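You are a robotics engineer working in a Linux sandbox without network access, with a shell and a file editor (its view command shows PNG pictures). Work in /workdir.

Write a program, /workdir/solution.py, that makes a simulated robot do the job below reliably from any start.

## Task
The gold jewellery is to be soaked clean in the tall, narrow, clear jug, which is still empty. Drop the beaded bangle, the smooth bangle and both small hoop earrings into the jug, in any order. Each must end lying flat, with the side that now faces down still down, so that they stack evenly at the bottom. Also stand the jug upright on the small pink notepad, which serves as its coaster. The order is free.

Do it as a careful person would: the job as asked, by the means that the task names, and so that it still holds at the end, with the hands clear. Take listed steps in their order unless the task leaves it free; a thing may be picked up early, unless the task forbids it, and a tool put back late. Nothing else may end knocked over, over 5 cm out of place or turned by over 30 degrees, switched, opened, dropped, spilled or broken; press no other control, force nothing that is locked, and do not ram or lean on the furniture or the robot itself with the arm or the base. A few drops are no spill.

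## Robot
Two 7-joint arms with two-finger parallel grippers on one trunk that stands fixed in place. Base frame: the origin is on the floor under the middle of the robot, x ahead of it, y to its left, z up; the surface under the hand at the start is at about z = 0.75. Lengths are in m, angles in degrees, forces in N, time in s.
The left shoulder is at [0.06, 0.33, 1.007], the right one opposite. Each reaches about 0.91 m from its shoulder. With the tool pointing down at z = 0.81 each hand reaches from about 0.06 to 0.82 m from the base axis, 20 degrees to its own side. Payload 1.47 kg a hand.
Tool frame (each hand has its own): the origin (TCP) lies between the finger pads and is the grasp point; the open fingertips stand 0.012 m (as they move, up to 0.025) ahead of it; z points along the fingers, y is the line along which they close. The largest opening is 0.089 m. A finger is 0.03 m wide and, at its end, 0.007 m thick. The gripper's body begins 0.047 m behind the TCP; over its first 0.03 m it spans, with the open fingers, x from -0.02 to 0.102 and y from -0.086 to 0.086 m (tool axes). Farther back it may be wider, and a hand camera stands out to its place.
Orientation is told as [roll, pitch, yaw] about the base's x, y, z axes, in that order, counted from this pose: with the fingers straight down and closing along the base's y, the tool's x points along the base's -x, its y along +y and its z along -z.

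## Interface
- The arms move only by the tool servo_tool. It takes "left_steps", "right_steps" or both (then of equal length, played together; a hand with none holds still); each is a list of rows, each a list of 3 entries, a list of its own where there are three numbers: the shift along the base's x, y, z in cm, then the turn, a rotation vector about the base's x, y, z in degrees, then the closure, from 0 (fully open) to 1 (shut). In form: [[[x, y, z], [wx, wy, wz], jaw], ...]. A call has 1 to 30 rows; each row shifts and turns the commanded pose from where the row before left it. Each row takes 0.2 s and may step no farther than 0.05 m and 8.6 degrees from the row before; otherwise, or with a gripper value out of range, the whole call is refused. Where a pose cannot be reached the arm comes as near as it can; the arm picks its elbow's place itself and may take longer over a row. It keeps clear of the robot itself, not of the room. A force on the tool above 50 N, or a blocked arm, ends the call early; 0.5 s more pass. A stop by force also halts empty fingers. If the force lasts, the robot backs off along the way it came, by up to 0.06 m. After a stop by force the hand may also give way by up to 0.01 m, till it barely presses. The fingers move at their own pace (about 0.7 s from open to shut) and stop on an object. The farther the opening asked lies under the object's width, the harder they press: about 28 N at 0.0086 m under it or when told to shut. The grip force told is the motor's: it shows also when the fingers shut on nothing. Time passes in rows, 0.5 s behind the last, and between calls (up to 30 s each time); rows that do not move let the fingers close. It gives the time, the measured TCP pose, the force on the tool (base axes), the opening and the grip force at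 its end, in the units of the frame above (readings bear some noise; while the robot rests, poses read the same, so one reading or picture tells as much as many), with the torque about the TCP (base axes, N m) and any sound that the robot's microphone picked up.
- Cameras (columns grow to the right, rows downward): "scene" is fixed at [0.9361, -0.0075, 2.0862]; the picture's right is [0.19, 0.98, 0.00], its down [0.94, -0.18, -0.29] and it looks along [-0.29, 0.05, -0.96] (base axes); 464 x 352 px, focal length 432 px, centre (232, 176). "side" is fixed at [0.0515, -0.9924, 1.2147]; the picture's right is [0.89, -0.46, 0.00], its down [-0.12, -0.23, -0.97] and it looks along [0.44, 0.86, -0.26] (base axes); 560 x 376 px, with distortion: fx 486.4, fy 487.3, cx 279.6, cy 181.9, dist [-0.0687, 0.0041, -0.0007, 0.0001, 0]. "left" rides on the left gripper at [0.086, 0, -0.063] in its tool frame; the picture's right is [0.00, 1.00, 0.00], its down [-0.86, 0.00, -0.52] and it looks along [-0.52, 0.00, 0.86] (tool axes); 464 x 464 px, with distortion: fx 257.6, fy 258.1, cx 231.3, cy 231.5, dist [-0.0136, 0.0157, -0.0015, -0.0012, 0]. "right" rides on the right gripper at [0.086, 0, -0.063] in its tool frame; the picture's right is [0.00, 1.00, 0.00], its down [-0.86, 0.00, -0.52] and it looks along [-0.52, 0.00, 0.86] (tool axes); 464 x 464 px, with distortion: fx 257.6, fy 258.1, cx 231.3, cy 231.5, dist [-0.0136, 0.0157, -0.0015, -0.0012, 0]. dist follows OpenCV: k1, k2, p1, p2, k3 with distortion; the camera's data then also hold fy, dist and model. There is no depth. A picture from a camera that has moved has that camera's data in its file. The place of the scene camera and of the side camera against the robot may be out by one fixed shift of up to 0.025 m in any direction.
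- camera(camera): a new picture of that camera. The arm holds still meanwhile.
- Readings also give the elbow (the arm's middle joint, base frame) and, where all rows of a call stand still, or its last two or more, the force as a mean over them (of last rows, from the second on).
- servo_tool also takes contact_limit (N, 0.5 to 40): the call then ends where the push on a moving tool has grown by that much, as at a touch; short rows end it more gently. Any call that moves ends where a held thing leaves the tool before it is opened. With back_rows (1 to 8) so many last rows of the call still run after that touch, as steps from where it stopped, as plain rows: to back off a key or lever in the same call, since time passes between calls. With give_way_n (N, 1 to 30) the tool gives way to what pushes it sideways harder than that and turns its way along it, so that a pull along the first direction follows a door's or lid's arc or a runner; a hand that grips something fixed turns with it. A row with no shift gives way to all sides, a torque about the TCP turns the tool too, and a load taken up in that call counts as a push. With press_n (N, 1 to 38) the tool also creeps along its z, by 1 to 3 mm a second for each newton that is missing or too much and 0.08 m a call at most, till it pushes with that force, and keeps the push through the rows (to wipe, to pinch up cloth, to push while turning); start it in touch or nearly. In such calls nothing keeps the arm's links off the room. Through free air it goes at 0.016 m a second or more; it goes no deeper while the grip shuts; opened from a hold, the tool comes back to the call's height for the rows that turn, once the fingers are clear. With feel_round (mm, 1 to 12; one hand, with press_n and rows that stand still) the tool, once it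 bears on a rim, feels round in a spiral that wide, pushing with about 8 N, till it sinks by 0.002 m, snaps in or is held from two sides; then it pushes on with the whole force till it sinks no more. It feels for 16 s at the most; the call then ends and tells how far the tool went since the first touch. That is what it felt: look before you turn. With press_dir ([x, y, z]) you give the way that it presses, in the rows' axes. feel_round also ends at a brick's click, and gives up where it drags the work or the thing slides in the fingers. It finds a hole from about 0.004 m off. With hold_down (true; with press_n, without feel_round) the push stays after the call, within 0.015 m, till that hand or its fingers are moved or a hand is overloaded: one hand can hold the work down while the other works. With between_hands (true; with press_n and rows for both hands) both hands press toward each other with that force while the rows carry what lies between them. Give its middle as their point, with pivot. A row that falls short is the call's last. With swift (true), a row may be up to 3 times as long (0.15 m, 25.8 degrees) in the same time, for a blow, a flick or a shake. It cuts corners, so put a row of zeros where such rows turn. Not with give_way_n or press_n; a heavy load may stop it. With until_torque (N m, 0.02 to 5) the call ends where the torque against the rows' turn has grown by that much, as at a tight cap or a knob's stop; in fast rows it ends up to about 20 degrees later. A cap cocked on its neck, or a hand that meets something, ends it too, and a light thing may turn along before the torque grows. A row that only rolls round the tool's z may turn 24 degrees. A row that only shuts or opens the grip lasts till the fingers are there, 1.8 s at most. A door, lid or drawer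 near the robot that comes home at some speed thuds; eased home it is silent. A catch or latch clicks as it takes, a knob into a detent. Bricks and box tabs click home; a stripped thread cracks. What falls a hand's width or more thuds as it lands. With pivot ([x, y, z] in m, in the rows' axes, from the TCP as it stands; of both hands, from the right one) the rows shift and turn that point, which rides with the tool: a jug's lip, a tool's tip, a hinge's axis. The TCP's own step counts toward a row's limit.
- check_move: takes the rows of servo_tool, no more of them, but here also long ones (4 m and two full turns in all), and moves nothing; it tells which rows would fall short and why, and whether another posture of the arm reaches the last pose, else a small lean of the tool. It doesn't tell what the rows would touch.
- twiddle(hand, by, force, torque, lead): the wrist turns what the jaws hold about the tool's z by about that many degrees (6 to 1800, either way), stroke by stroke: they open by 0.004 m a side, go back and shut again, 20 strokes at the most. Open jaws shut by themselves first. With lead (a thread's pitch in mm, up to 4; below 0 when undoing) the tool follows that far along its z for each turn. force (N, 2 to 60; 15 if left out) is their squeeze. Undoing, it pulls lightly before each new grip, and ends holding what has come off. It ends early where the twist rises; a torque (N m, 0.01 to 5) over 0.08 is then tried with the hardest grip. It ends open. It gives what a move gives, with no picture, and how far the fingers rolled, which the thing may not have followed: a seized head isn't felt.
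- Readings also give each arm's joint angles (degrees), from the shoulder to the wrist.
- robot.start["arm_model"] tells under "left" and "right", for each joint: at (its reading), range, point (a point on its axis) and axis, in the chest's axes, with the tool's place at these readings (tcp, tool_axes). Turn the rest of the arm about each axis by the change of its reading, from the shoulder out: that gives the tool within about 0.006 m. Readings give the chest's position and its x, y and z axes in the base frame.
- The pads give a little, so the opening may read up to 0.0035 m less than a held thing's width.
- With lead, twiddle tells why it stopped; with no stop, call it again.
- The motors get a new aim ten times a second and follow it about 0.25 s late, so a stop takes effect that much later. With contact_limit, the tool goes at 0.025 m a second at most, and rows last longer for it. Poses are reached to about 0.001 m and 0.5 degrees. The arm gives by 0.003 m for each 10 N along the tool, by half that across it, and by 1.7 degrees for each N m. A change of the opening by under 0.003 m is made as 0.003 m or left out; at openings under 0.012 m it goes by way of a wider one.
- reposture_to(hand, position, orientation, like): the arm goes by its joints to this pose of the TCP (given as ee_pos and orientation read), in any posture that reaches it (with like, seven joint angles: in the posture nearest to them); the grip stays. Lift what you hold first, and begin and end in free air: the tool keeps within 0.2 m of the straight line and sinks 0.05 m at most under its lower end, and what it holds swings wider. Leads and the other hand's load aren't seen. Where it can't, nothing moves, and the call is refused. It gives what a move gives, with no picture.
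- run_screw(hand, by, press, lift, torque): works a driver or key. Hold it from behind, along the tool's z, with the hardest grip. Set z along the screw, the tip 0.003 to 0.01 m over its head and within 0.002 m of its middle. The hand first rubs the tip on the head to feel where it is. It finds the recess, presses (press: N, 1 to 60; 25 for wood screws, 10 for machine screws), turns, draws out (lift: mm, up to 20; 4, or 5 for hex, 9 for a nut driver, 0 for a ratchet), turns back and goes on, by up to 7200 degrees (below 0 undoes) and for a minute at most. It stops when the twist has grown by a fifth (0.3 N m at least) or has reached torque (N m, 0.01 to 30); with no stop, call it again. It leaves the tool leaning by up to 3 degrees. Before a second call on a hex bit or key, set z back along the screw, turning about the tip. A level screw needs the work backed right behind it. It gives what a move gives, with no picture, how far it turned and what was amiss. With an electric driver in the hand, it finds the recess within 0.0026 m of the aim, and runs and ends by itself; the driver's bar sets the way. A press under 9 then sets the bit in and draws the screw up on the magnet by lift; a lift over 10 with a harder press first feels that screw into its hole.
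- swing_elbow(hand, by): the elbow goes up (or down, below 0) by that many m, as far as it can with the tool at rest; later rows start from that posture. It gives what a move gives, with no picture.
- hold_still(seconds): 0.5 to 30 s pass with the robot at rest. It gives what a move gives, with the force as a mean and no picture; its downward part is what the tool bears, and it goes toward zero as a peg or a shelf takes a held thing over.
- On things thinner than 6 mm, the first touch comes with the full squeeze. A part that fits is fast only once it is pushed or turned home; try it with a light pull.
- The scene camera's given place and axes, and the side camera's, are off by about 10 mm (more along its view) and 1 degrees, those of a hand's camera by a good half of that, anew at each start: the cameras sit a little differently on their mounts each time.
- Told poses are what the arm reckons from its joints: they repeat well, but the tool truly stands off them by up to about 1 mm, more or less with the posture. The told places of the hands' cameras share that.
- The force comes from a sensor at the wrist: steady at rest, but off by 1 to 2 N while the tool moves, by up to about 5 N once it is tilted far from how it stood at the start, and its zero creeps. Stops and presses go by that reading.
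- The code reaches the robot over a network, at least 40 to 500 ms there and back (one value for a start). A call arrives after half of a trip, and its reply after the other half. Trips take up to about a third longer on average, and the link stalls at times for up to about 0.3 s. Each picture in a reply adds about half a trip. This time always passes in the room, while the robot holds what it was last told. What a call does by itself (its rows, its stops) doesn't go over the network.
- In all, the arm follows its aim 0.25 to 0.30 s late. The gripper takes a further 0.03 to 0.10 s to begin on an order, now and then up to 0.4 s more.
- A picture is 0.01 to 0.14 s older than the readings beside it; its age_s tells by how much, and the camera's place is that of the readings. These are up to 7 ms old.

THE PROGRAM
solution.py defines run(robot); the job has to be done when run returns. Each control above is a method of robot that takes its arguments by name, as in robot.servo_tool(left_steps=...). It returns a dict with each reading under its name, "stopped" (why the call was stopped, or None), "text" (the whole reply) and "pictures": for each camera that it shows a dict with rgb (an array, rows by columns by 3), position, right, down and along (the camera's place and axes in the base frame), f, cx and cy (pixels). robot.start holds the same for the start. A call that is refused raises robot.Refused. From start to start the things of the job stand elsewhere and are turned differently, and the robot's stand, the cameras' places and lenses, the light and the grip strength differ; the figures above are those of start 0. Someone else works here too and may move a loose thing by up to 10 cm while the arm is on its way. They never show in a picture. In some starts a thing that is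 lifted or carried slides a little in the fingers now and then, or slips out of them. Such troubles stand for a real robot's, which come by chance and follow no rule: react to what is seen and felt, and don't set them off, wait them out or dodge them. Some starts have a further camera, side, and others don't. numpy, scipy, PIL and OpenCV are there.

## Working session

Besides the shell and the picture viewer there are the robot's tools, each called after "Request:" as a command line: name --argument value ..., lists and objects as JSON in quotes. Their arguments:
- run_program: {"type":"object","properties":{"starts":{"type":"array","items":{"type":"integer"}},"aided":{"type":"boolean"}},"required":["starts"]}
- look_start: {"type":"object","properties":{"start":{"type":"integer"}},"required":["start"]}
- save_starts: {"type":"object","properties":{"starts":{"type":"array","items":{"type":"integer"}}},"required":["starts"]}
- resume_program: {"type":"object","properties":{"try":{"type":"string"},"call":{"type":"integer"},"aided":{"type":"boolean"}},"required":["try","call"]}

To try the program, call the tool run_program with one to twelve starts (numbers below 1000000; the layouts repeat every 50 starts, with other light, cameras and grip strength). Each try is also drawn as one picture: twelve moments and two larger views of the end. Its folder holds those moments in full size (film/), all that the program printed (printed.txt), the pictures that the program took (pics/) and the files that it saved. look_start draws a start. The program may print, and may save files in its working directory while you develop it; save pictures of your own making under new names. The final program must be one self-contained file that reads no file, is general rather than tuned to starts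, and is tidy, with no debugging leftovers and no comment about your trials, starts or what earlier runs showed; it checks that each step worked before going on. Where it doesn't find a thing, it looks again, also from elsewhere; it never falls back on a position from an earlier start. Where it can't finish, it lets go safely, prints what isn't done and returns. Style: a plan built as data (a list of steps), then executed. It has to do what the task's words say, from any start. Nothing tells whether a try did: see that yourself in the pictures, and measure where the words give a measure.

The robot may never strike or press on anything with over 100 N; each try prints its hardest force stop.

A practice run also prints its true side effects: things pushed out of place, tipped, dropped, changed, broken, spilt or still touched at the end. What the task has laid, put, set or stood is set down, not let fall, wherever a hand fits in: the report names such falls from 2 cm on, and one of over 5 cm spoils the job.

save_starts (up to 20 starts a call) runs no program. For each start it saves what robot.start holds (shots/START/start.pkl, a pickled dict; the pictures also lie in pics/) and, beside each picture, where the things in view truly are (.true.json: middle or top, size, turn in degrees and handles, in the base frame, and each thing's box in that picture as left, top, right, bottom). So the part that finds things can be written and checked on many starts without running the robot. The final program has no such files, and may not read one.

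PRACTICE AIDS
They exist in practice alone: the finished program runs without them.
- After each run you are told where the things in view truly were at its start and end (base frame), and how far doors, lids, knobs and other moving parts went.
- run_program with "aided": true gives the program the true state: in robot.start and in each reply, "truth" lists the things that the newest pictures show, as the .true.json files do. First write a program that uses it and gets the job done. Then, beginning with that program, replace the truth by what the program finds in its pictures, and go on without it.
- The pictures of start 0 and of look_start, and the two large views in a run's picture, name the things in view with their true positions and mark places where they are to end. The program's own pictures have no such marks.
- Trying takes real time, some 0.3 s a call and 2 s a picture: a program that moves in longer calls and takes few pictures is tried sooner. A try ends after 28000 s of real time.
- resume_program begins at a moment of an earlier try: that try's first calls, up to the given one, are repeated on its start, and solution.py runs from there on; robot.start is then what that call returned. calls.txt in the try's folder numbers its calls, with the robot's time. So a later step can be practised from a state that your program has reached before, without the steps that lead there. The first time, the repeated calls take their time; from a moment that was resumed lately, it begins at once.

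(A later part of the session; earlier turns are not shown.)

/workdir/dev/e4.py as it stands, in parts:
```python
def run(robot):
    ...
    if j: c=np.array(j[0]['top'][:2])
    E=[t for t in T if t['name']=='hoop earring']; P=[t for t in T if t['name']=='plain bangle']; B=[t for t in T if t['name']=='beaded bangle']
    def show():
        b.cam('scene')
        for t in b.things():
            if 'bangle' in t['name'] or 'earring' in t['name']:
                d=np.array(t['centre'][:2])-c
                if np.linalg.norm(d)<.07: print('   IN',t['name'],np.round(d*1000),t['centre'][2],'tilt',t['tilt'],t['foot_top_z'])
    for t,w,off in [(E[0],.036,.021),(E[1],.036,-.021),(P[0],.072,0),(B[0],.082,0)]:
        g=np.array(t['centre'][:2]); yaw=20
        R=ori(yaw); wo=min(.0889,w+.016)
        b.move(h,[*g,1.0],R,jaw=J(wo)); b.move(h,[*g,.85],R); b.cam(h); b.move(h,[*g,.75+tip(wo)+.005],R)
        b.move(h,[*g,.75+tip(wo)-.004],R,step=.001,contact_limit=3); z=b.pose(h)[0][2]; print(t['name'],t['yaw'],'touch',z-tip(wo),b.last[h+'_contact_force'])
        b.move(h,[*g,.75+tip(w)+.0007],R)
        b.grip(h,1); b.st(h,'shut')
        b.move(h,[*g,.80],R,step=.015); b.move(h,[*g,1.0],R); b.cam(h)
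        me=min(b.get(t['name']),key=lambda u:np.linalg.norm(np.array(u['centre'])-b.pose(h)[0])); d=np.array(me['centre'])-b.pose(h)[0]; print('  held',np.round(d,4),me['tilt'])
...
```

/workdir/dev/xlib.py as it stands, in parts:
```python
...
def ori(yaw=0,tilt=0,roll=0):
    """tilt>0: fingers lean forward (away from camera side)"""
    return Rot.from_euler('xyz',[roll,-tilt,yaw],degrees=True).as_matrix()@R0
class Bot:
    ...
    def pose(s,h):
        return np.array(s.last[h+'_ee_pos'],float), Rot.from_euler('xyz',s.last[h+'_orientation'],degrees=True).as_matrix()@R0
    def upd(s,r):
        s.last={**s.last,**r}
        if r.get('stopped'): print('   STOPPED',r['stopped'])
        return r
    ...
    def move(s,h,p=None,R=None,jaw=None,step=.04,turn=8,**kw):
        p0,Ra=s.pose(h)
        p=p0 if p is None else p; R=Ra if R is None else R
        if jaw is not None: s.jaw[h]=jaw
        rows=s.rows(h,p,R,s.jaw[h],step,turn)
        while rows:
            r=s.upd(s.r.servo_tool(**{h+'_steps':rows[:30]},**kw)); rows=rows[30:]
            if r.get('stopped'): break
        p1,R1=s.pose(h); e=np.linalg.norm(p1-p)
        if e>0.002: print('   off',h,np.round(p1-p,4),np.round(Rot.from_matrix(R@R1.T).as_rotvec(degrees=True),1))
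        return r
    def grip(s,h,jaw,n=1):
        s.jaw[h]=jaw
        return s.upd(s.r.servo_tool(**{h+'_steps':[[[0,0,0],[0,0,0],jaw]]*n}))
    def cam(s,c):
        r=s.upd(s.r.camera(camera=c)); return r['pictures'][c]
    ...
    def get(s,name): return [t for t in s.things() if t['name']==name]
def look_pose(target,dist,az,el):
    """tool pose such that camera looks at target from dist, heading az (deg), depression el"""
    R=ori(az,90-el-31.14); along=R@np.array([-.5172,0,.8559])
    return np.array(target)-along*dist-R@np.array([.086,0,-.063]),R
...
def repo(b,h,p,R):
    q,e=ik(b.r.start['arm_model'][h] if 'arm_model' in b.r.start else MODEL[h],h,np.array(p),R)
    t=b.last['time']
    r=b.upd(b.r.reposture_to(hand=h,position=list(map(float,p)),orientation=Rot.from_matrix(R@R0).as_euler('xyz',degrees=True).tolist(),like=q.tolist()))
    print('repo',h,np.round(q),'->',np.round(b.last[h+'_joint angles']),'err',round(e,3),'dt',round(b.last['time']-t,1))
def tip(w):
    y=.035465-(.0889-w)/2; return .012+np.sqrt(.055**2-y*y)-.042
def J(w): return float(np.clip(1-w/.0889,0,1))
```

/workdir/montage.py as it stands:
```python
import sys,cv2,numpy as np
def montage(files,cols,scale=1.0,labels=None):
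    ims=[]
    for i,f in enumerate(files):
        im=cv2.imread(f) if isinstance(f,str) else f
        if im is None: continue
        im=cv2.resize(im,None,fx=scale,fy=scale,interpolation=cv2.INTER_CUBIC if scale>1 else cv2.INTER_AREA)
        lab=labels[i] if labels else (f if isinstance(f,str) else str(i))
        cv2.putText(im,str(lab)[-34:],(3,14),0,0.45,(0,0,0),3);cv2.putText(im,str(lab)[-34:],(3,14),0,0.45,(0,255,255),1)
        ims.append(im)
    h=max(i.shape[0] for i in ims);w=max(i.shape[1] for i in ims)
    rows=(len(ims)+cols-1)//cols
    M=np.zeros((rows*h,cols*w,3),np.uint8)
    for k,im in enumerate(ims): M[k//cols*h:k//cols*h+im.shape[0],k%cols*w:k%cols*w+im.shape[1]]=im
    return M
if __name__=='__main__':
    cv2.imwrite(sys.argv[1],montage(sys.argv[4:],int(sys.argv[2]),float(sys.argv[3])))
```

View /tmp/m.png

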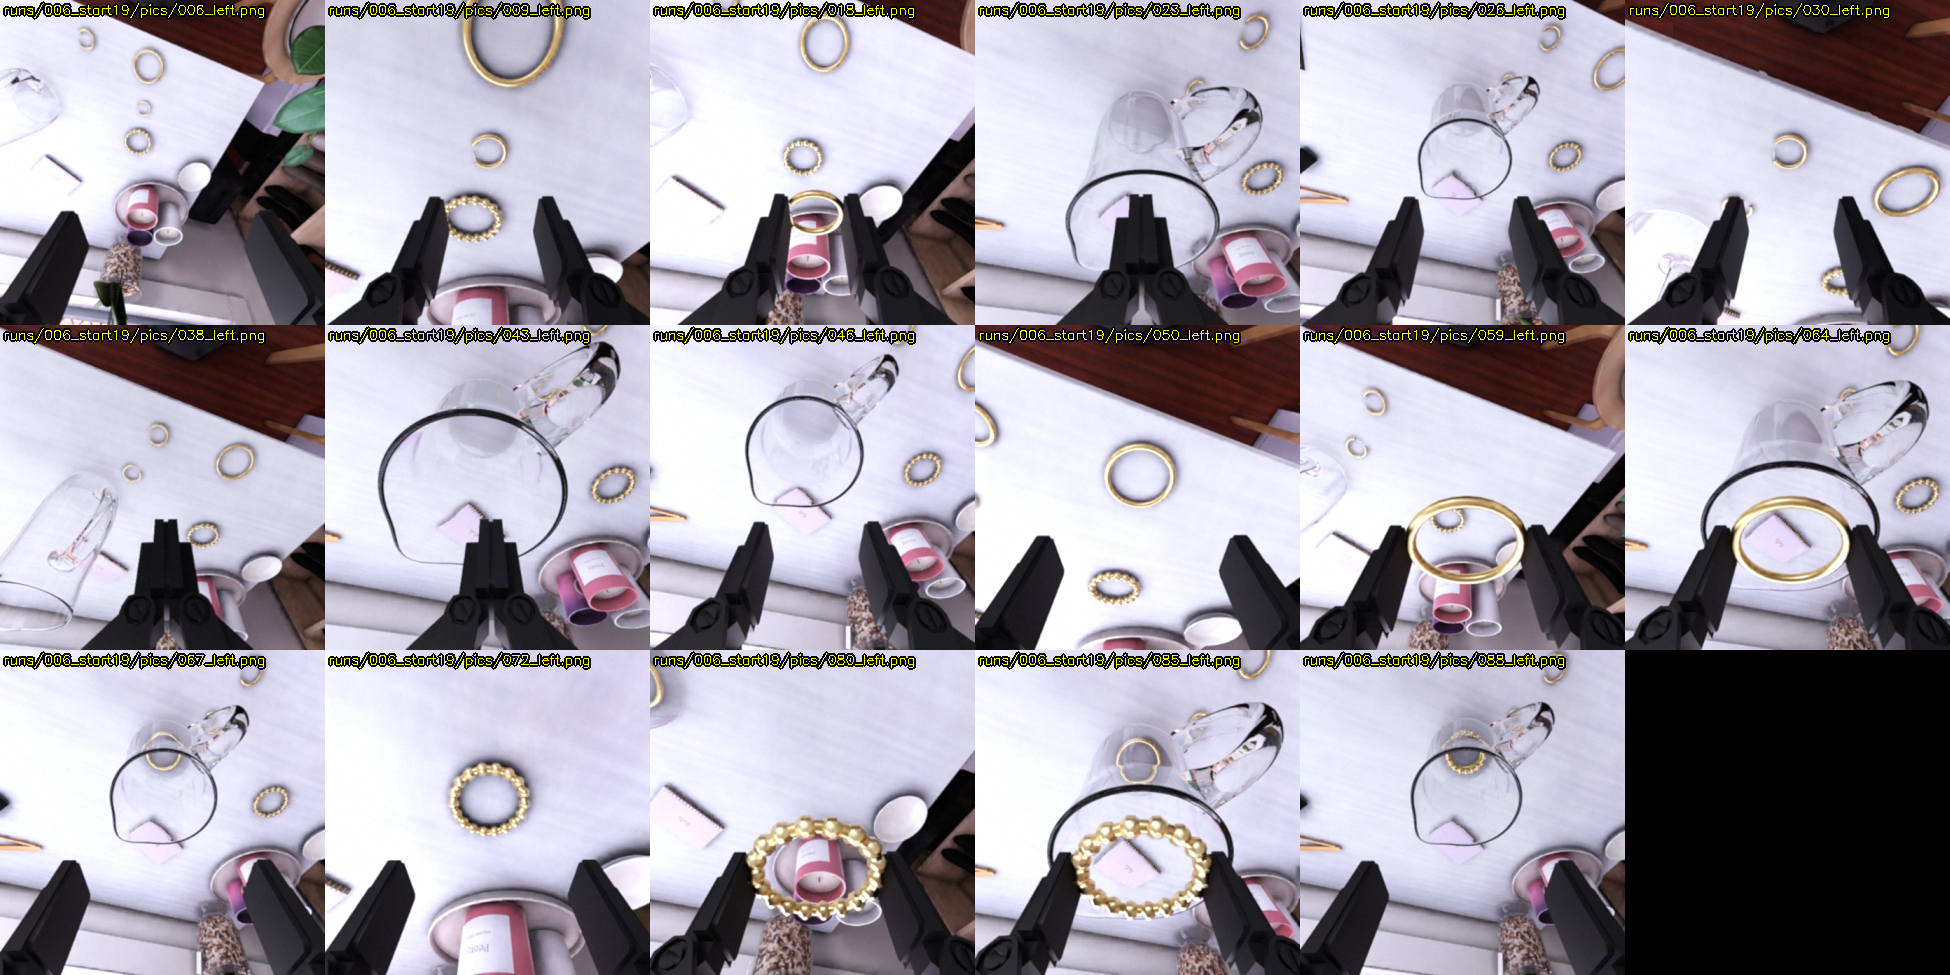

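```bash
cd /workdir; cat > dev/e5.py <<'E'
def run(robot):
    b=Bot(robot); h='left'
    p,R=b.pose('right'); b.move('right',[p[0],p[1],1.12]); repo(b,'right',[.35,-.35,1.12],ori(-90))
    p,R=b.pose(h); b.move(h,[p[0],p[1]-.01,1.12]); repo(b,h,[.45,.2,1.15],ori(20)); b.cam(h)
    g=np.array([.501,.166])
    def me(): return min(b.get('hoop earring'),key=lambda u:np.linalg.norm(np.array(u['centre'][:2])-g))
    for rel,ask,dz in [(90,.035,-.001),(0,.033,-.001),(90,0,-.001),(0,0,-.001),(45,.035,-.001),(90,.035,.0007),(0,.033,.0007),(90,.035,-.003)]:
        t=me(); g=np.array(t['centre'][:2]); yaw=(t['yaw']+90+rel)%180+0
        R=ori(yaw); wo=.052; w=.034
        b.move(h,[*g,.85],R,jaw=J(wo)); b.cam(h); b.move(h,[*g,.75+tip(wo)+.005],R)
        b.move(h,[*g,.75+tip(w)+dz],R,step=.002)
        b.grip(h,J(ask)); L=b.last; print('---',rel,ask,dz,'w',L['left_grip_width'],L['left_finger_force'],L['left_contact_force'],L['left_ee_pos'],me()['centre'],me()['tilt'])
        r=b.move(h,[*g,.79],R,step=.005)
        for k in range(3):
            if r['stopped']: break
            L=b.last; print('  held',np.round(np.array(me()['centre'])-b.pose(h)[0],4),me()['tilt'],L['left_grip_width'],L['left_finger_force'])
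            z=[[0,0,4]]*3+[[0,0,-4]]*3+[[-4,0,0]]*2+[[4,0,0]]*2+[[0,0,0]]*15
            r=b.upd(robot.servo_tool(left_steps=[[v,[0,0,0],b.jaw[h]] for v in z]))
        b.move(h,[*g,.75+tip(w)+.001],R); b.grip(h,J(wo)); b.move(h,[*g,.85],R); b.cam(h)
E
cat dev/xlib.py dev/e5.py > solution.py
```

```text
(no output)
```

Request:
run_program --starts '[19]' --aided true

```text
start 19: the program ran to its end; ended at 194 s after 105 calls; force stops 4, the hardest at 61 N; side effects: none; picture: runs/007_start19/film.png
truly, at the start (base frame, m): beaded bangle middle [0.593, 0.176, 0.755], turned 89.0 degrees; jug top [0.569, -0.083, 0.758], turned 151.0 degrees; plain bangle middle [0.41, 0.15, 0.753], turned -17.0 degrees; hoop earring middle [0.501, 0.166, 0.752], turned -64.0 degrees; hoop earring middle [0.405, 0.014, 0.752], turned -76.0 degrees; water jug middle [0.548, -0.071, 0.855], turned 151.0 degrees; spiral notepad middle [0.789, -0.03, 0.754], turned -120.0 degrees; trinket dish middle [0.643, 0.365, 0.759], turned 0.0 degrees; notebook cover middle [0.49, -0.473, 0.757], turned to 0.0 degrees (shut 178.0, open 0.0); scented candle middle [0.768, 0.247, 0.806], turned -40.0 degrees
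truly, at the end (base frame, m): beaded bangle middle [0.593, 0.176, 0.755], turned 89.0 degrees; jug top [0.569, -0.083, 0.758], turned 151.0 degrees; plain bangle middle [0.43, 0.136, 0.753], turned 0.0 degrees; hoop earring middle [0.411, 0.158, 0.756], turned -107.0 degrees; hoop earring middle [0.405, 0.014, 0.752], turned -76.0 degrees; water jug middle [0.548, -0.071, 0.855], turned 151.0 degrees; spiral notepad middle [0.789, -0.03, 0.754], turned -120.0 degrees; trinket dish middle [0.643, 0.365, 0.759], turned 0.0 degrees; scented candle middle [0.768, 0.247, 0.806], turned -40.0 degrees; notebook cover middle [0.49, -0.473, 0.757], turned to 0.0 degrees (shut 178.0, open 0.0); ribbon marker middle [0.355, -0.546, 0.733]; green pen middle [0.513, -0.564, 0.763], turned -1.0 degrees; scented candle middle [0.812, 0.342, 0.806], turned 0.0 degrees; round tray middle [0.825, 0.288, 0.757], turned 0.0 degrees
truly, parts that move: notebook cover turns from 178 (shut) to 0 (open) degrees: 0 at the start, 0 to 0 on the way, 0 at the end
n the tool passed its limit at 50 N (the readings are from after the stop); the commanded pose is now the measured one
--- 0 0 -0.001 w 0.0196 0.1 [-1.9, 2.5, 6.0] [0.4353, 0.1717, 0.7814] [0.443, 0.167, 0.758] 20
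   off left [ 0.0005 -0.0005  0.0022] [-0.1  0.3  0.3]
  held [ 0.0135  0.0025 -0.0252] 65 0.006 26.9
   STOPPED stopped in row 7 (left hand): the force on the tool passed its limit at 56 N (the readings are from after the stop); the commanded pose is now the measured one
   STOPPED stopped in row 2 (left hand): the force on the tool passed its limit at 61 N (the readings are from after the stop); the commanded pose is now the measured one
   off left [ 0.0097 -0.0093  0.0602] [0.4 2.2 0.7]
--- 45 0.035 -0.001 w 0.0348 10.1 [-1.6, 1.1, 5.2] [0.389, 0.1747, 0.7748] [0.388, 0.175, 0.755] 14
   off left [-0.0006  0.0002 -0.0021] [ 0.   0.1 -0. ]
  held [-0.0014  0.0008 -0.0199] 14 0.0348 10.2
  held [-0.0007  0.0002 -0.0195] 15 0.0348 9.8
  held [-0.0013  0.0001 -0.0198] 16 0.0348 9.9
   off left [ 0.0016 -0.0001  0.0028] [ 0.1  0.7 -0.2]
--- 90 0.035 0.0007 w 0.036 1.5 [1.7, 1.3, 10.3] [0.3915, 0.1757, 0.7799] [0.392, 0.17, 0.755] 13
   off left [-0.0041 -0.0001 -0.0055] [-0.2 -0.9  0.2]
  held [ 0.0021 -0.0049 -0.0285] 13 0.0352 0.0
  held [ 0.0146 -0.0058 -0.0285] 13 0.0352 0.0
  held [ 0.0177 -0.0068 -0.0294] 12 0.0352 0.1
   off left [0.0029 0.0002 0.0043] [ 0.1  0.3 -0.1]
   off left [-0.0027 -0.0004 -0.0046] [-0.  -0.2  0.2]
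   off left [ 0.0006 -0.0014  0.0024] [0.4 0.1 0.1]
--- 0 0.033 0.0007 w 0.0337 2.5 [-2.1, -1.8, 14.3] [0.4154, 0.1702, 0.7801] [0.416, 0.172, 0.757] 18
   off left [-0.003   0.0038 -0.006 ] [-0.4 -0.4 -0.2]
  held [ 0.003  -0.0018 -0.028 ] 15 0.0325 0.0
  held [-0.0016 -0.0058 -0.0283] 12 0.0325 0.2
  held [-0.0014 -0.0057 -0.0283] 12 0.0325 0.1
   off left [-0.0001 -0.0017  0.0042] [ 0.3 -0.1 -0.1]
   off left [-0.0004  0.0005 -0.0043] [-0.1  0.1 -0.1]
   off left [ 0.0038 -0.0011  0.0047] [ 0.4  0.9 -0.1]
   STOPPED stopped in row 1 (left hand): the force on the tool passed its limit at 50 N (the readings are from after the stop); the commanded pose is now the measured one
--- 90 0.035 -0.003 w 0.0411 0.3 [-0.7, -0.1, 2.6] [0.4167, 0.1622, 0.7787] [0.412, 0.159, 0.755] 12
  held [ 0.0019 -0.0061 -0.0336] 13 0.0352 0.0
  held [ 0.0017 -0.0065 -0.0341] 13 0.0352 0.1
  held [ 0.0013 -0.0063 -0.034 ] 13 0.0352 0.0
   off left [ 0.0022 -0.0005  0.0043] [ 0.1  0.4 -0.2]
   off left [-0.0023  0.0001 -0.0051] [-0.2 -0.4  0.2]
```

```bash
cd /workdir; R=$(ls -d runs/* | tail -1); head -24 $R/printed.txt | cut -c1-190; python3 montage.py /tmp/m.png 4 0.7 $(ls $R/pics/*left.png | grep -v 000_ | sed -n 2,9p)
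```

```text
repo right [ -4. -35.  -0. 123.  -0.  92. -94.] -> [ -4. -35.  -0. 123.   0.  92. -94.] err 0.0 dt 2.0
repo left [  18.  -11.    0.   98.   -0.   92. -142.] -> [  18.  -11.    0.   98.    0.   93. -142.] err 0.0 dt 1.7
--- 90 0.035 -0.001 w 0.0352 0.4 [0.5, -0.6, 2.7] [0.5015, 0.1644, 0.7749] [0.501, 0.166, 0.752] 0
   off left [-0.0011  0.0013 -0.0018] [-0.1  0.   0.1]
  held [-0.0009  0.0017 -0.0232] 0 0.0352 0.6
  held [-0.0002  0.0016 -0.0229] 0 0.0352 1.5
  held [-0.0002  0.0015 -0.0231] 0 0.0352 1.4
--- 0 0.033 -0.001 w 0.0332 0.1 [-0.6, -0.2, 3.3] [0.5, 0.1678, 0.7752] [0.5, 0.168, 0.752] 0
   off left [-0.0011  0.0007 -0.0026] [ 0.  -0.2  0. ]
  held [ 0.0011  0.0003 -0.0354] 0 0.0332 0.0
  held [ 0.      0.0004 -0.0359] 0 0.0332 0.1
  held [ 0.0006  0.001  -0.0353] 0 0.0332 0.1
--- 90 0 -0.001 w 0.0352 27.5 [1.0, 0.7, 4.0] [0.5004, 0.169, 0.775] [0.5, 0.169, 0.752] 0
   off left [-0.001  -0.0004 -0.0024] [-0.1 -0.2 -0.1]
  held [ 0.      0.0004 -0.0226] 0 0.0352 27.2
   STOPPED stopped in row 10 (left hand): the held thing left the tool; the commanded pose is now the measured one
   off left [ 0.0018 -0.0024  0.0036] [ 0.3  0.5 -0.1]
   STOPPED stopped in row 1 (left hand): the force on the tool passed its limit at 50 N (the readings are from after the stop); the commanded pose is now the measured one
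--- 0 0 -0.001 w 0.0196 0.1 [-1.9, 2.5, 6.0] [0.4353, 0.1717, 0.7814] [0.443, 0.167, 0.758] 20
   off left [ 0.0005 -0.0005  0.0022] [-0.1  0.3  0.3]
  held [ 0.0135  0.0025 -0.0252] 65 0.006 26.9
   STOPPED stopped in row 7 (left hand): the force on the tool passed its limit at 56 N (the readings are from after the stop); the commanded pose is now the measured one
   STOPPED stopped in row 2 (left hand): the force on the tool passed its limit at 61 N (the readings are from after the stop); the commanded pose is now the measured one
   off left [ 0.0097 -0.0093  0.0602] [0.4 2.2 0.7]
```

View /tmp/m.png

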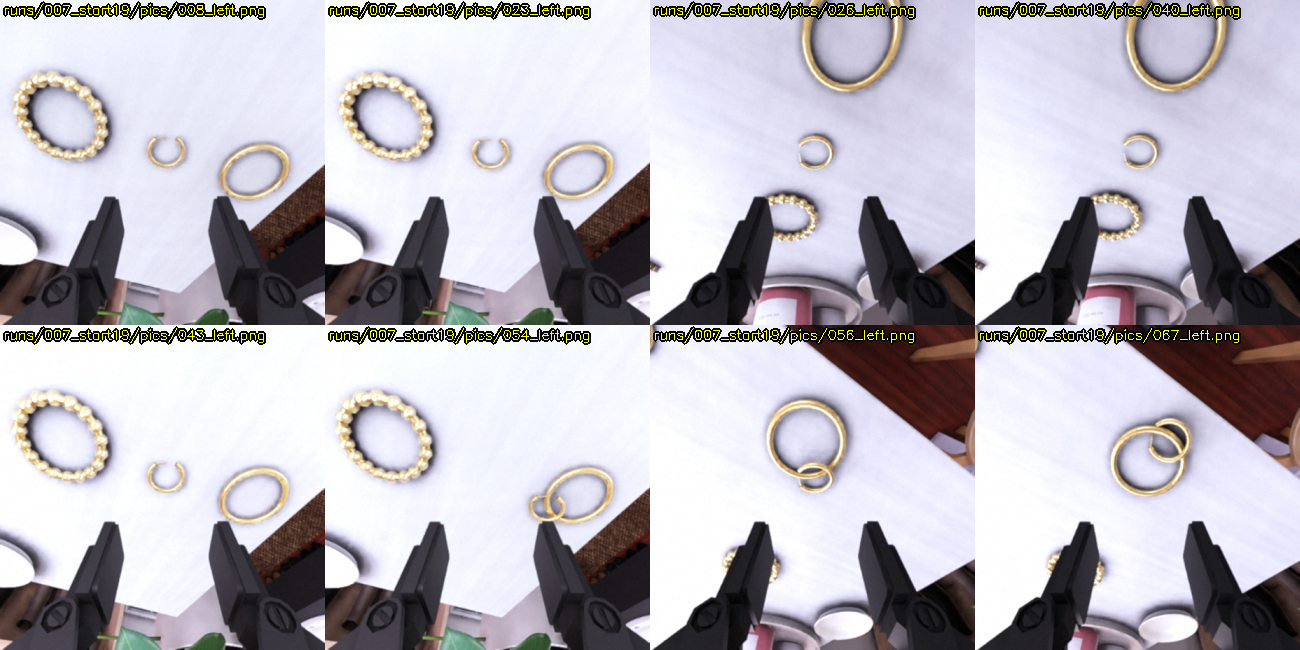

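```bash
cd /workdir; cat > dev/e5.py <<'E'
def run(robot):
    b=Bot(robot); h='left'
    p,R=b.pose('right'); b.move('right',[p[0],p[1],1.12]); repo(b,'right',[.35,-.35,1.12],ori(-90))
    p,R=b.pose(h); b.move(h,[p[0],p[1]-.01,1.12]); repo(b,h,[.42,.12,1.15],ori(20)); b.cam(h)
    g=np.array([.40,.0])
    def me(): return min(b.get('hoop earring'),key=lambda u:np.linalg.norm(np.array(u['centre'][:2])-g))
    for rel,ask,dz in [(90,.0345,-.001),(90,.034,-.001),(90,.032,-.001),(90,0,-.001),(0,.031,-.001),(0,0,-.001),(90,.0345,-.001),(90,.034,-.001),(90,0,-.001)]:
        t=me(); g=np.array(t['centre'][:2]); yaw=(t['yaw']+90+rel+20)%180-20
        R=ori(yaw); wo=.052; w=.034
        b.move(h,[*g,.85],R,jaw=J(wo)); b.move(h,[*g,.75+tip(wo)+.005],R)
        b.move(h,[*g,.75+tip(w)+dz],R,step=.002)
        b.grip(h,J(ask)); L=b.last; s=f"--- {rel} {ask} {dz} w {L['left_grip_width']} {L['left_finger_force']} Fz {L['left_contact_force'][2]}"
        r=b.move(h,[*g,.79],R,step=.005); t0=b.last['time']
        for k in range(4):
            if r['stopped']: s+=f" LOST at {b.last['time']-t0:.1f}"; break
            L=b.last; s+=f" | {(np.array(me()['centre'])-b.pose(h)[0])[2]*1000:.1f} {me()['tilt']} {L['left_finger_force']}"
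            if k==3: break
            z=[[0,0,1]]*3+[[0,0,-1]]*3+[[0,-4,0]]*2+[[0,4,0]]*2+[[0,0,0]]*15
            r=b.upd(robot.servo_tool(left_steps=[[v,[0,0,0],b.jaw[h]] for v in z]))
        print(s)
        if not r['stopped']: b.move(h,[*g,.75+tip(w)+.001],R)
        b.grip(h,J(wo)); b.move(h,[*g,.90],R); b.cam(h)
E
sed -i "s/if e>0.002: print/if e>0.006: print/" dev/xlib.py
cat dev/xlib.py dev/e5.py > solution.py
```

```text
(no output)
```

Request:
run_program --starts '[25,27,32]' --aided true

```text
start 25: the program ran to its end; ended at 251 s after 113 calls; force stops 0; side effects: none; picture: runs/008_start25/film.png
truly, at the start (base frame, m): beaded bangle middle [0.605, 0.149, 0.755], turned -53.0 degrees; plain bangle middle [0.422, 0.279, 0.753], turned 67.0 degrees; hoop earring middle [0.52, 0.334, 0.752], turned -167.0 degrees; hoop earring middle [0.451, -0.007, 0.752], turned 172.0 degrees; water jug middle [0.582, -0.031, 0.855], turned 108.0 degrees; spiral notepad middle [0.885, -0.011, 0.754], turned 56.0 degrees; trinket dish middle [0.643, 0.365, 0.759], turned 0.0 degrees
truly, at the end (base frame, m): beaded bangle middle [0.605, 0.149, 0.755], turned -53.0 degrees; plain bangle middle [0.422, 0.279, 0.753], turned 67.0 degrees; hoop earring middle [0.52, 0.334, 0.752], turned -167.0 degrees; hoop earring middle [0.448, -0.045, 0.752], turned 168.0 degrees; water jug middle [0.582, -0.031, 0.855], turned 108.0 degrees; spiral notepad middle [0.885, -0.011, 0.754], turned 56.0 degrees; notebook cover middle [0.49, -0.473, 0.757], turned to 0.0 degrees (shut 178.0, open 0.0); ribbon marker middle [0.355, -0.546, 0.733]; green pen middle [0.513, -0.564, 0.763], turned -1.0 degrees; scented candle middle [0.768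, 0.247, 0.806], turned -40.0 degrees
truly, parts that move: notebook cover turns from 178 (shut) to 0 (open) degrees: 0 at the start, 0 to 0 on the way, 0 at the end
repo right [ -4. -35.   0. 123.   0.  92. -94.] -> [ -4. -35.  -0. 123.  -0.  92. -94.] err 0.0 dt 1.9
repo left [  30.  -10.   -0.   97.    0.   92. -130.] -> [  33.  -10.   -2.   97.   -0.   93. -129.] err 0.0 dt 1.5
--- 90 0.0345 -0.001 w 0.0352 0.9 Fz 0.0 | -22.7 0 0.5 | -22.6 0 0.8 | -22.0 0 0.6 | -22.8 0 0.4
--- 90 0.034 -0.001 w 0.0352 1.5 Fz 2.9 | -22.2 0 1.5 | -21.8 0 2.2 | -21.8 0 1.5 | -21.9 0 2.3
--- 90 0.032 -0.001 w 0.0352 6.2 Fz 3.3 | -22.0 0 5.4 | -21.9 1 5.3 | -22.6 1 5.9 | -21.8 1 6.4
--- 90 0 -0.001 w 0.0352 20.3 Fz 3.2 | -21.5 1 20.9 | -22.2 1 20.8 | -22.0 1 21.6 | -22.4 1 21.0
--- 0 0.031 -0.001 w 0.032 1.8 Fz 3.1 | -22.3 1 1.0 | -22.2 1 1.4 | -22.1 1 1.2 | -22.5 1 1.1
--- 0 0 -0.001 w 0.032 21.2 Fz 3.0 | -22.7 0 20.9 | -22.7 0 21.2 | -22.7 0 20.5 | -22.0 0 20.9
--- 90 0.0345 -0.001 w 0.0352 2.7 Fz 2.7 | -22.4 0 2.4 | -22.1 0 1.4 | -22.0 0 2.4 | -21.6 0 2.0
--- 90 0.034 -0.001 w 0.0352 1.9 Fz 2.9 | -21.7 0 2.9 | -22.4 0 1.8 | -22.3 1 2.1 | -36.7 0 0.0
--- 90 0 -0.001 w 0.0352 20.7 Fz 3.3 | -22.0 0 20.6 | -22.5 0 20.9 | -22.3 0 20.6 | -22.5 0 21.2

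start 27: the program ran to its end; ended at 264 s after 113 calls; force stops 0; side effects: none; picture: runs/008_start27/film.png
truly, at the start (base frame, m): beaded bangle middle [0.603, 0.112, 0.755], turned -163.0 degrees; jug top [0.538, -0.136, 0.758], turned -15.0 degrees; plain bangle middle [0.425, 0.289, 0.753], turned 13.0 degrees; hoop earring middle [0.556, 0.22, 0.752], turned 160.0 degrees; hoop earring middle [0.384, 0.04, 0.752], turned -157.0 degrees; water jug middle [0.561, -0.142, 0.855], turned -15.0 degrees; spiral notepad middle [0.791, 0.005, 0.754], turned 179.0 degrees; trinket dish middle [0.643, 0.365, 0.759], turned 0.0 degrees; scented candle middle [0.768, 0.247, 0.806], turned -40.0 degrees; notebook cover middle [0.49, -0.473, 0.757], turned to 0.0 degrees (shut 178.0, open 0.0)
truly, at the end (base frame, m): beaded bangle middle [0.603, 0.112, 0.755], turned -163.0 degrees; jug top [0.538, -0.136, 0.758], turned -15.0 degrees; plain bangle middle [0.425, 0.289, 0.753], turned 13.0 degrees; hoop earring middle [0.556, 0.22, 0.752], turned 160.0 degrees; hoop earring middle [0.382, 0.041, 0.752], turned -159.0 degrees; water jug middle [0.561, -0.142, 0.855], turned -15.0 degrees; spiral notepad middle [0.791, 0.005, 0.754], turned 179.0 degrees; notebook cover middle [0.49, -0.473, 0.757], turned to 0.0 degrees (shut 178.0, open 0.0); ribbon marker middle [0.355, -0.546, 0.733]; trinket dish middle [0.643, 0.365, 0.759], turned 0.0 degrees; green pen middle [0.513, -0.564, 0.763], turned -1.0 degrees; scented candle middle [0.768, 0.247, 0.806], turned -40.0 degrees
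truly, parts that move: notebook cover turns from 178 (shut) to 0 (open) degrees: 0 at the start, 0 to 0 on the way, 0 at the end
repo right [ -4. -35.   0. 123.   0.  92. -94.] -> [ -4. -35.  -0. 123.  -0.  92. -94.] err 0.0 dt 2.2
repo left [  30.  -10.   -0.   97.    0.   92. -130.] -> [  30.  -10.    0.   97.    0.   92. -130.] err 0.0 dt 1.7
--- 90 0.0345 -0.001 w 0.0353 1.2 Fz 2.8 | -22.3 0 1.2 | -22.0 0 0.1 | -22.3 0 0.4 | -22.7 0 1.0
--- 90 0.034 -0.001 w 0.0353 27.3 Fz 2.6 | -22.5 0 26.7 | -22.4 0 27.6 | -22.7 0 27.0 | -22.4 0 26.7
--- 90 0.032 -0.001 w 0.0353 18.4 Fz 2.6 | -22.3 0 18.9 | -21.8 0 18.0 | -21.8 0 17.9 | -21.9 0 18.2
--- 90 0 -0.001 w 0.0353 27.7 Fz 3.0 | -22.2 1 28.4 | -22.3 1 27.8 | -22.1 1 27.8 | -21.8 1 28.0
--- 0 0.031 -0.001 w 0.032 2.3 Fz 3.5 | -22.3 0 1.9 | -22.5 0 2.2 | -22.3 0 2.0 | -22.3 0 1.6
--- 0 0 -0.001 w 0.032 27.3 Fz 2.1 | -23.0 0 28.2 | -22.4 1 27.8 | -23.0 1 27.7 | -22.4 1 27.6
--- 90 0.0345 -0.001 w 0.0353 0.9 Fz 4.4 | -21.7 0 0.8 | -21.7 0 0.7 | -21.8 0 0.6 | -22.3 0 0.5
--- 90 0.034 -0.001 w 0.0353 17.2 Fz 2.8 | -22.6 0 27.0 | -22.5 0 27.0 | -22.0 0 27.3 | -22.8 0 27.9
--- 90 0 -0.001 w 0.0353 27.9 Fz 1.5 | -22.1 0 27.5 | -22.0 0 28.3 | -22.7 0 27.5 | -22.7 0 27.3

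start 32: the program ran to its end; ended at 239 s after 112 calls; force stops 0; side effects: none; picture: runs/008_start32/film.png
truly, at the start (base frame, m): beaded bangle middle [0.589, 0.258, 0.755], turned -10.0 degrees; jug top [0.481, -0.186, 0.758], turned 49.0 degrees; plain bangle middle [0.395, 0.099, 0.753], turned 177.0 degrees; hoop earring middle [0.488, 0.299, 0.752], turned -79.0 degrees; hoop earring middle [0.388, 0.014, 0.752], turned -148.0 degrees; water jug middle [0.497, -0.168, 0.855], turned 49.0 degrees; spiral notepad middle [0.816, -0.035, 0.754], turned -152.0 degrees; notebook cover middle [0.49, -0.473, 0.757], turned to 0.0 degrees (shut 178.0, open 0.0); trinket dish middle [0.643, 0.365, 0.759], turned 0.0 degrees; scented candle middle [0.768, 0.247, 0.806], turned -40.0 degrees
truly, at the end (base frame, m): beaded bangle middle [0.589, 0.258, 0.755], turned -10.0 degrees; jug top [0.481, -0.186, 0.758], turned 49.0 degrees; plain bangle middle [0.395, 0.099, 0.753], turned 177.0 degrees; hoop earring middle [0.488, 0.299, 0.752], turned -79.0 degrees; hoop earring middle [0.406, 0.005, 0.752], turned -128.0 degrees; water jug middle [0.497, -0.168, 0.855], turned 49.0 degrees; spiral notepad middle [0.816, -0.035, 0.754], turned -152.0 degrees; notebook cover middle [0.49, -0.473, 0.757], turned to 0.0 degrees (shut 178.0, open 0.0); ribbon marker middle [0.355, -0.546, 0.733]; green pen middle [0.513, -0.564, 0.763], turned -1.0 degrees; scented candle middle [0.768, 0.247, 0.806], turned -40.0 degrees
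truly, parts that move: notebook cover turns from 178 (shut) to 0 (open) degrees: 0 at the start, 0 to 0 on the way, 0 at the end
repo right [ -4. -35.  -0. 123.   0.  92. -94.] -> [ -4. -35.  -0. 123.  -0.  92. -94.] err 0.0 dt 2.6
repo left [  30.  -10.   -0.   97.   -0.   92. -130.] -> [  30.  -10.    0.   97.    0.   92. -130.] err 0.0 dt 1.5
--- 90 0.0345 -0.001 w 0.0351 0.3 Fz 0.5 | -22.8 1 0.6 | -22.6 0 0.8 | -22.5 0 1.4 | -22.3 0 0.2
--- 90 0.034 -0.001 w 0.0351 18.5 Fz 2.8 | -23.0 0 28.1 | -22.8 0 26.8 | -22.7 0 26.6 | -22.6 0 27.0
--- 90 0.032 -0.001 w 0.0351 18.8 Fz 2.9 | -22.3 0 18.0 | -22.0 0 17.8 | -22.1 0 18.2 | -23.0 0 18.0
--- 90 0 -0.001 w 0.0351 27.9 Fz 3.5 | -22.2 0 28.1 | -22.6 0 28.0 | -22.3 0 28.2 | -22.7 0 27.2
--- 0 0.031 -0.001 w 0.032 2.4 Fz 3.1 | -22.1 0 2.7 | -22.2 0 2.1 | -22.8 0 1.9 | -22.4 0 2.1
--- 0 0 -0.001 w 0.032 27.8 Fz 3.1 | -22.7 0 27.7 | -22.7 0 27.9 | -23.1 0 27.6 | -22.6 0 27.9
--- 90 0.0345 -0.001 w 0.0351 1.2 Fz 1.1 | -22.5 0 0.7 | -22.4 0 1.1 | -22.3 0 0.8 | -22.7 0 0.7
   STOPPED stopped in row 7 (left hand): the held thing left the tool; the commanded pose is now the measured one
--- 90 0.034 -0.001 w 0.0351 27.0 Fz 3.1 | -22.8 0 27.8 | -22.9 0 27.3 | -22.4 0 26.4 LOST at 13.2
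--- 90 0 -0.001 w 0.0351 27.4 Fz 3.0 | -22.4 0 27.9 | -22.9 0 27.8 | -22.0 0 28.3 | -22.5 0 28.3
```

```bash
cd /workdir; python3 - <<'E'
s=open('dev/e4.py').read()
i=s.index("    for t,w,off in")
s=s[:i]+'''    axis=None
    for t,w,off in [(E[0],.035,.021),(E[1],.035,-.021),(P[0],.068,0),(B[0],.073,0)]:
      for attempt in range(3):
        g=np.array(t['centre'][:2]); yaw=20
        if off: yaw=(t['yaw']+10)%180-10
        R=ori(yaw); wo=min(.0889,w+.018)
        b.move(h,[*g,1.0],R,jaw=J(wo)); b.move(h,[*g,.75+tip(wo)+.005],R)
        b.move(h,[*g,.75+tip(w)-.001],R,step=.002)
        b.grip(h,1); L=b.last; print(t['name'],'tilt',t['tilt'],L['left_grip_width'],L['left_finger_force'],L['left_contact_force'])
        r=b.move(h,[*g,.80],R,step=.015)
        if not r['stopped']: r=b.move(h,[*g,1.0],R)
        R=ori(20)
        if not r['stopped']: r=b.move(h,[*c,1.0],R)
        b.cam(h)
        me=min(b.get(t['name']),key=lambda u:np.linalg.norm(np.array(u['centre'])-b.pose(h)[0])); d=np.array(me['centre'])-b.pose(h)[0]; print('  held',np.round(d,4),me['tilt'])
        if b.last['left_grip_width']<.02:
            b.move(h,[.42,.12,1.15],ori(20)); b.cam(h)
            t=[u for u in b.get(t['name']) if np.linalg.norm(np.array(u['centre'][:2])-c)>.05 and (off<=0 or np.linalg.norm(np.array(u['centre'])-E[1]['centre'])>.005)][0]; continue
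        tgt=c+off*R[:2,0]-d[:2]
        b.move(h,[*tgt,.962+tip(w)],R,step=.01); b.move(h,[*tgt,.962+tip(w)],R)
        b.grip(h,J(wo)); b.move(h,[*tgt,1.03],R); show(); print(); break
    p,R=look_pose([*c,.96],.15,20,90); b.move(h,p+[0,0,.02],R); b.cam(h)
'''
s=s.replace("b.cam('scene')\n","pass\n")
open('dev/e4.py','w').write(s)
E
cat dev/xlib.py dev/e4.py > solution.py
```

```text
(no output)
```

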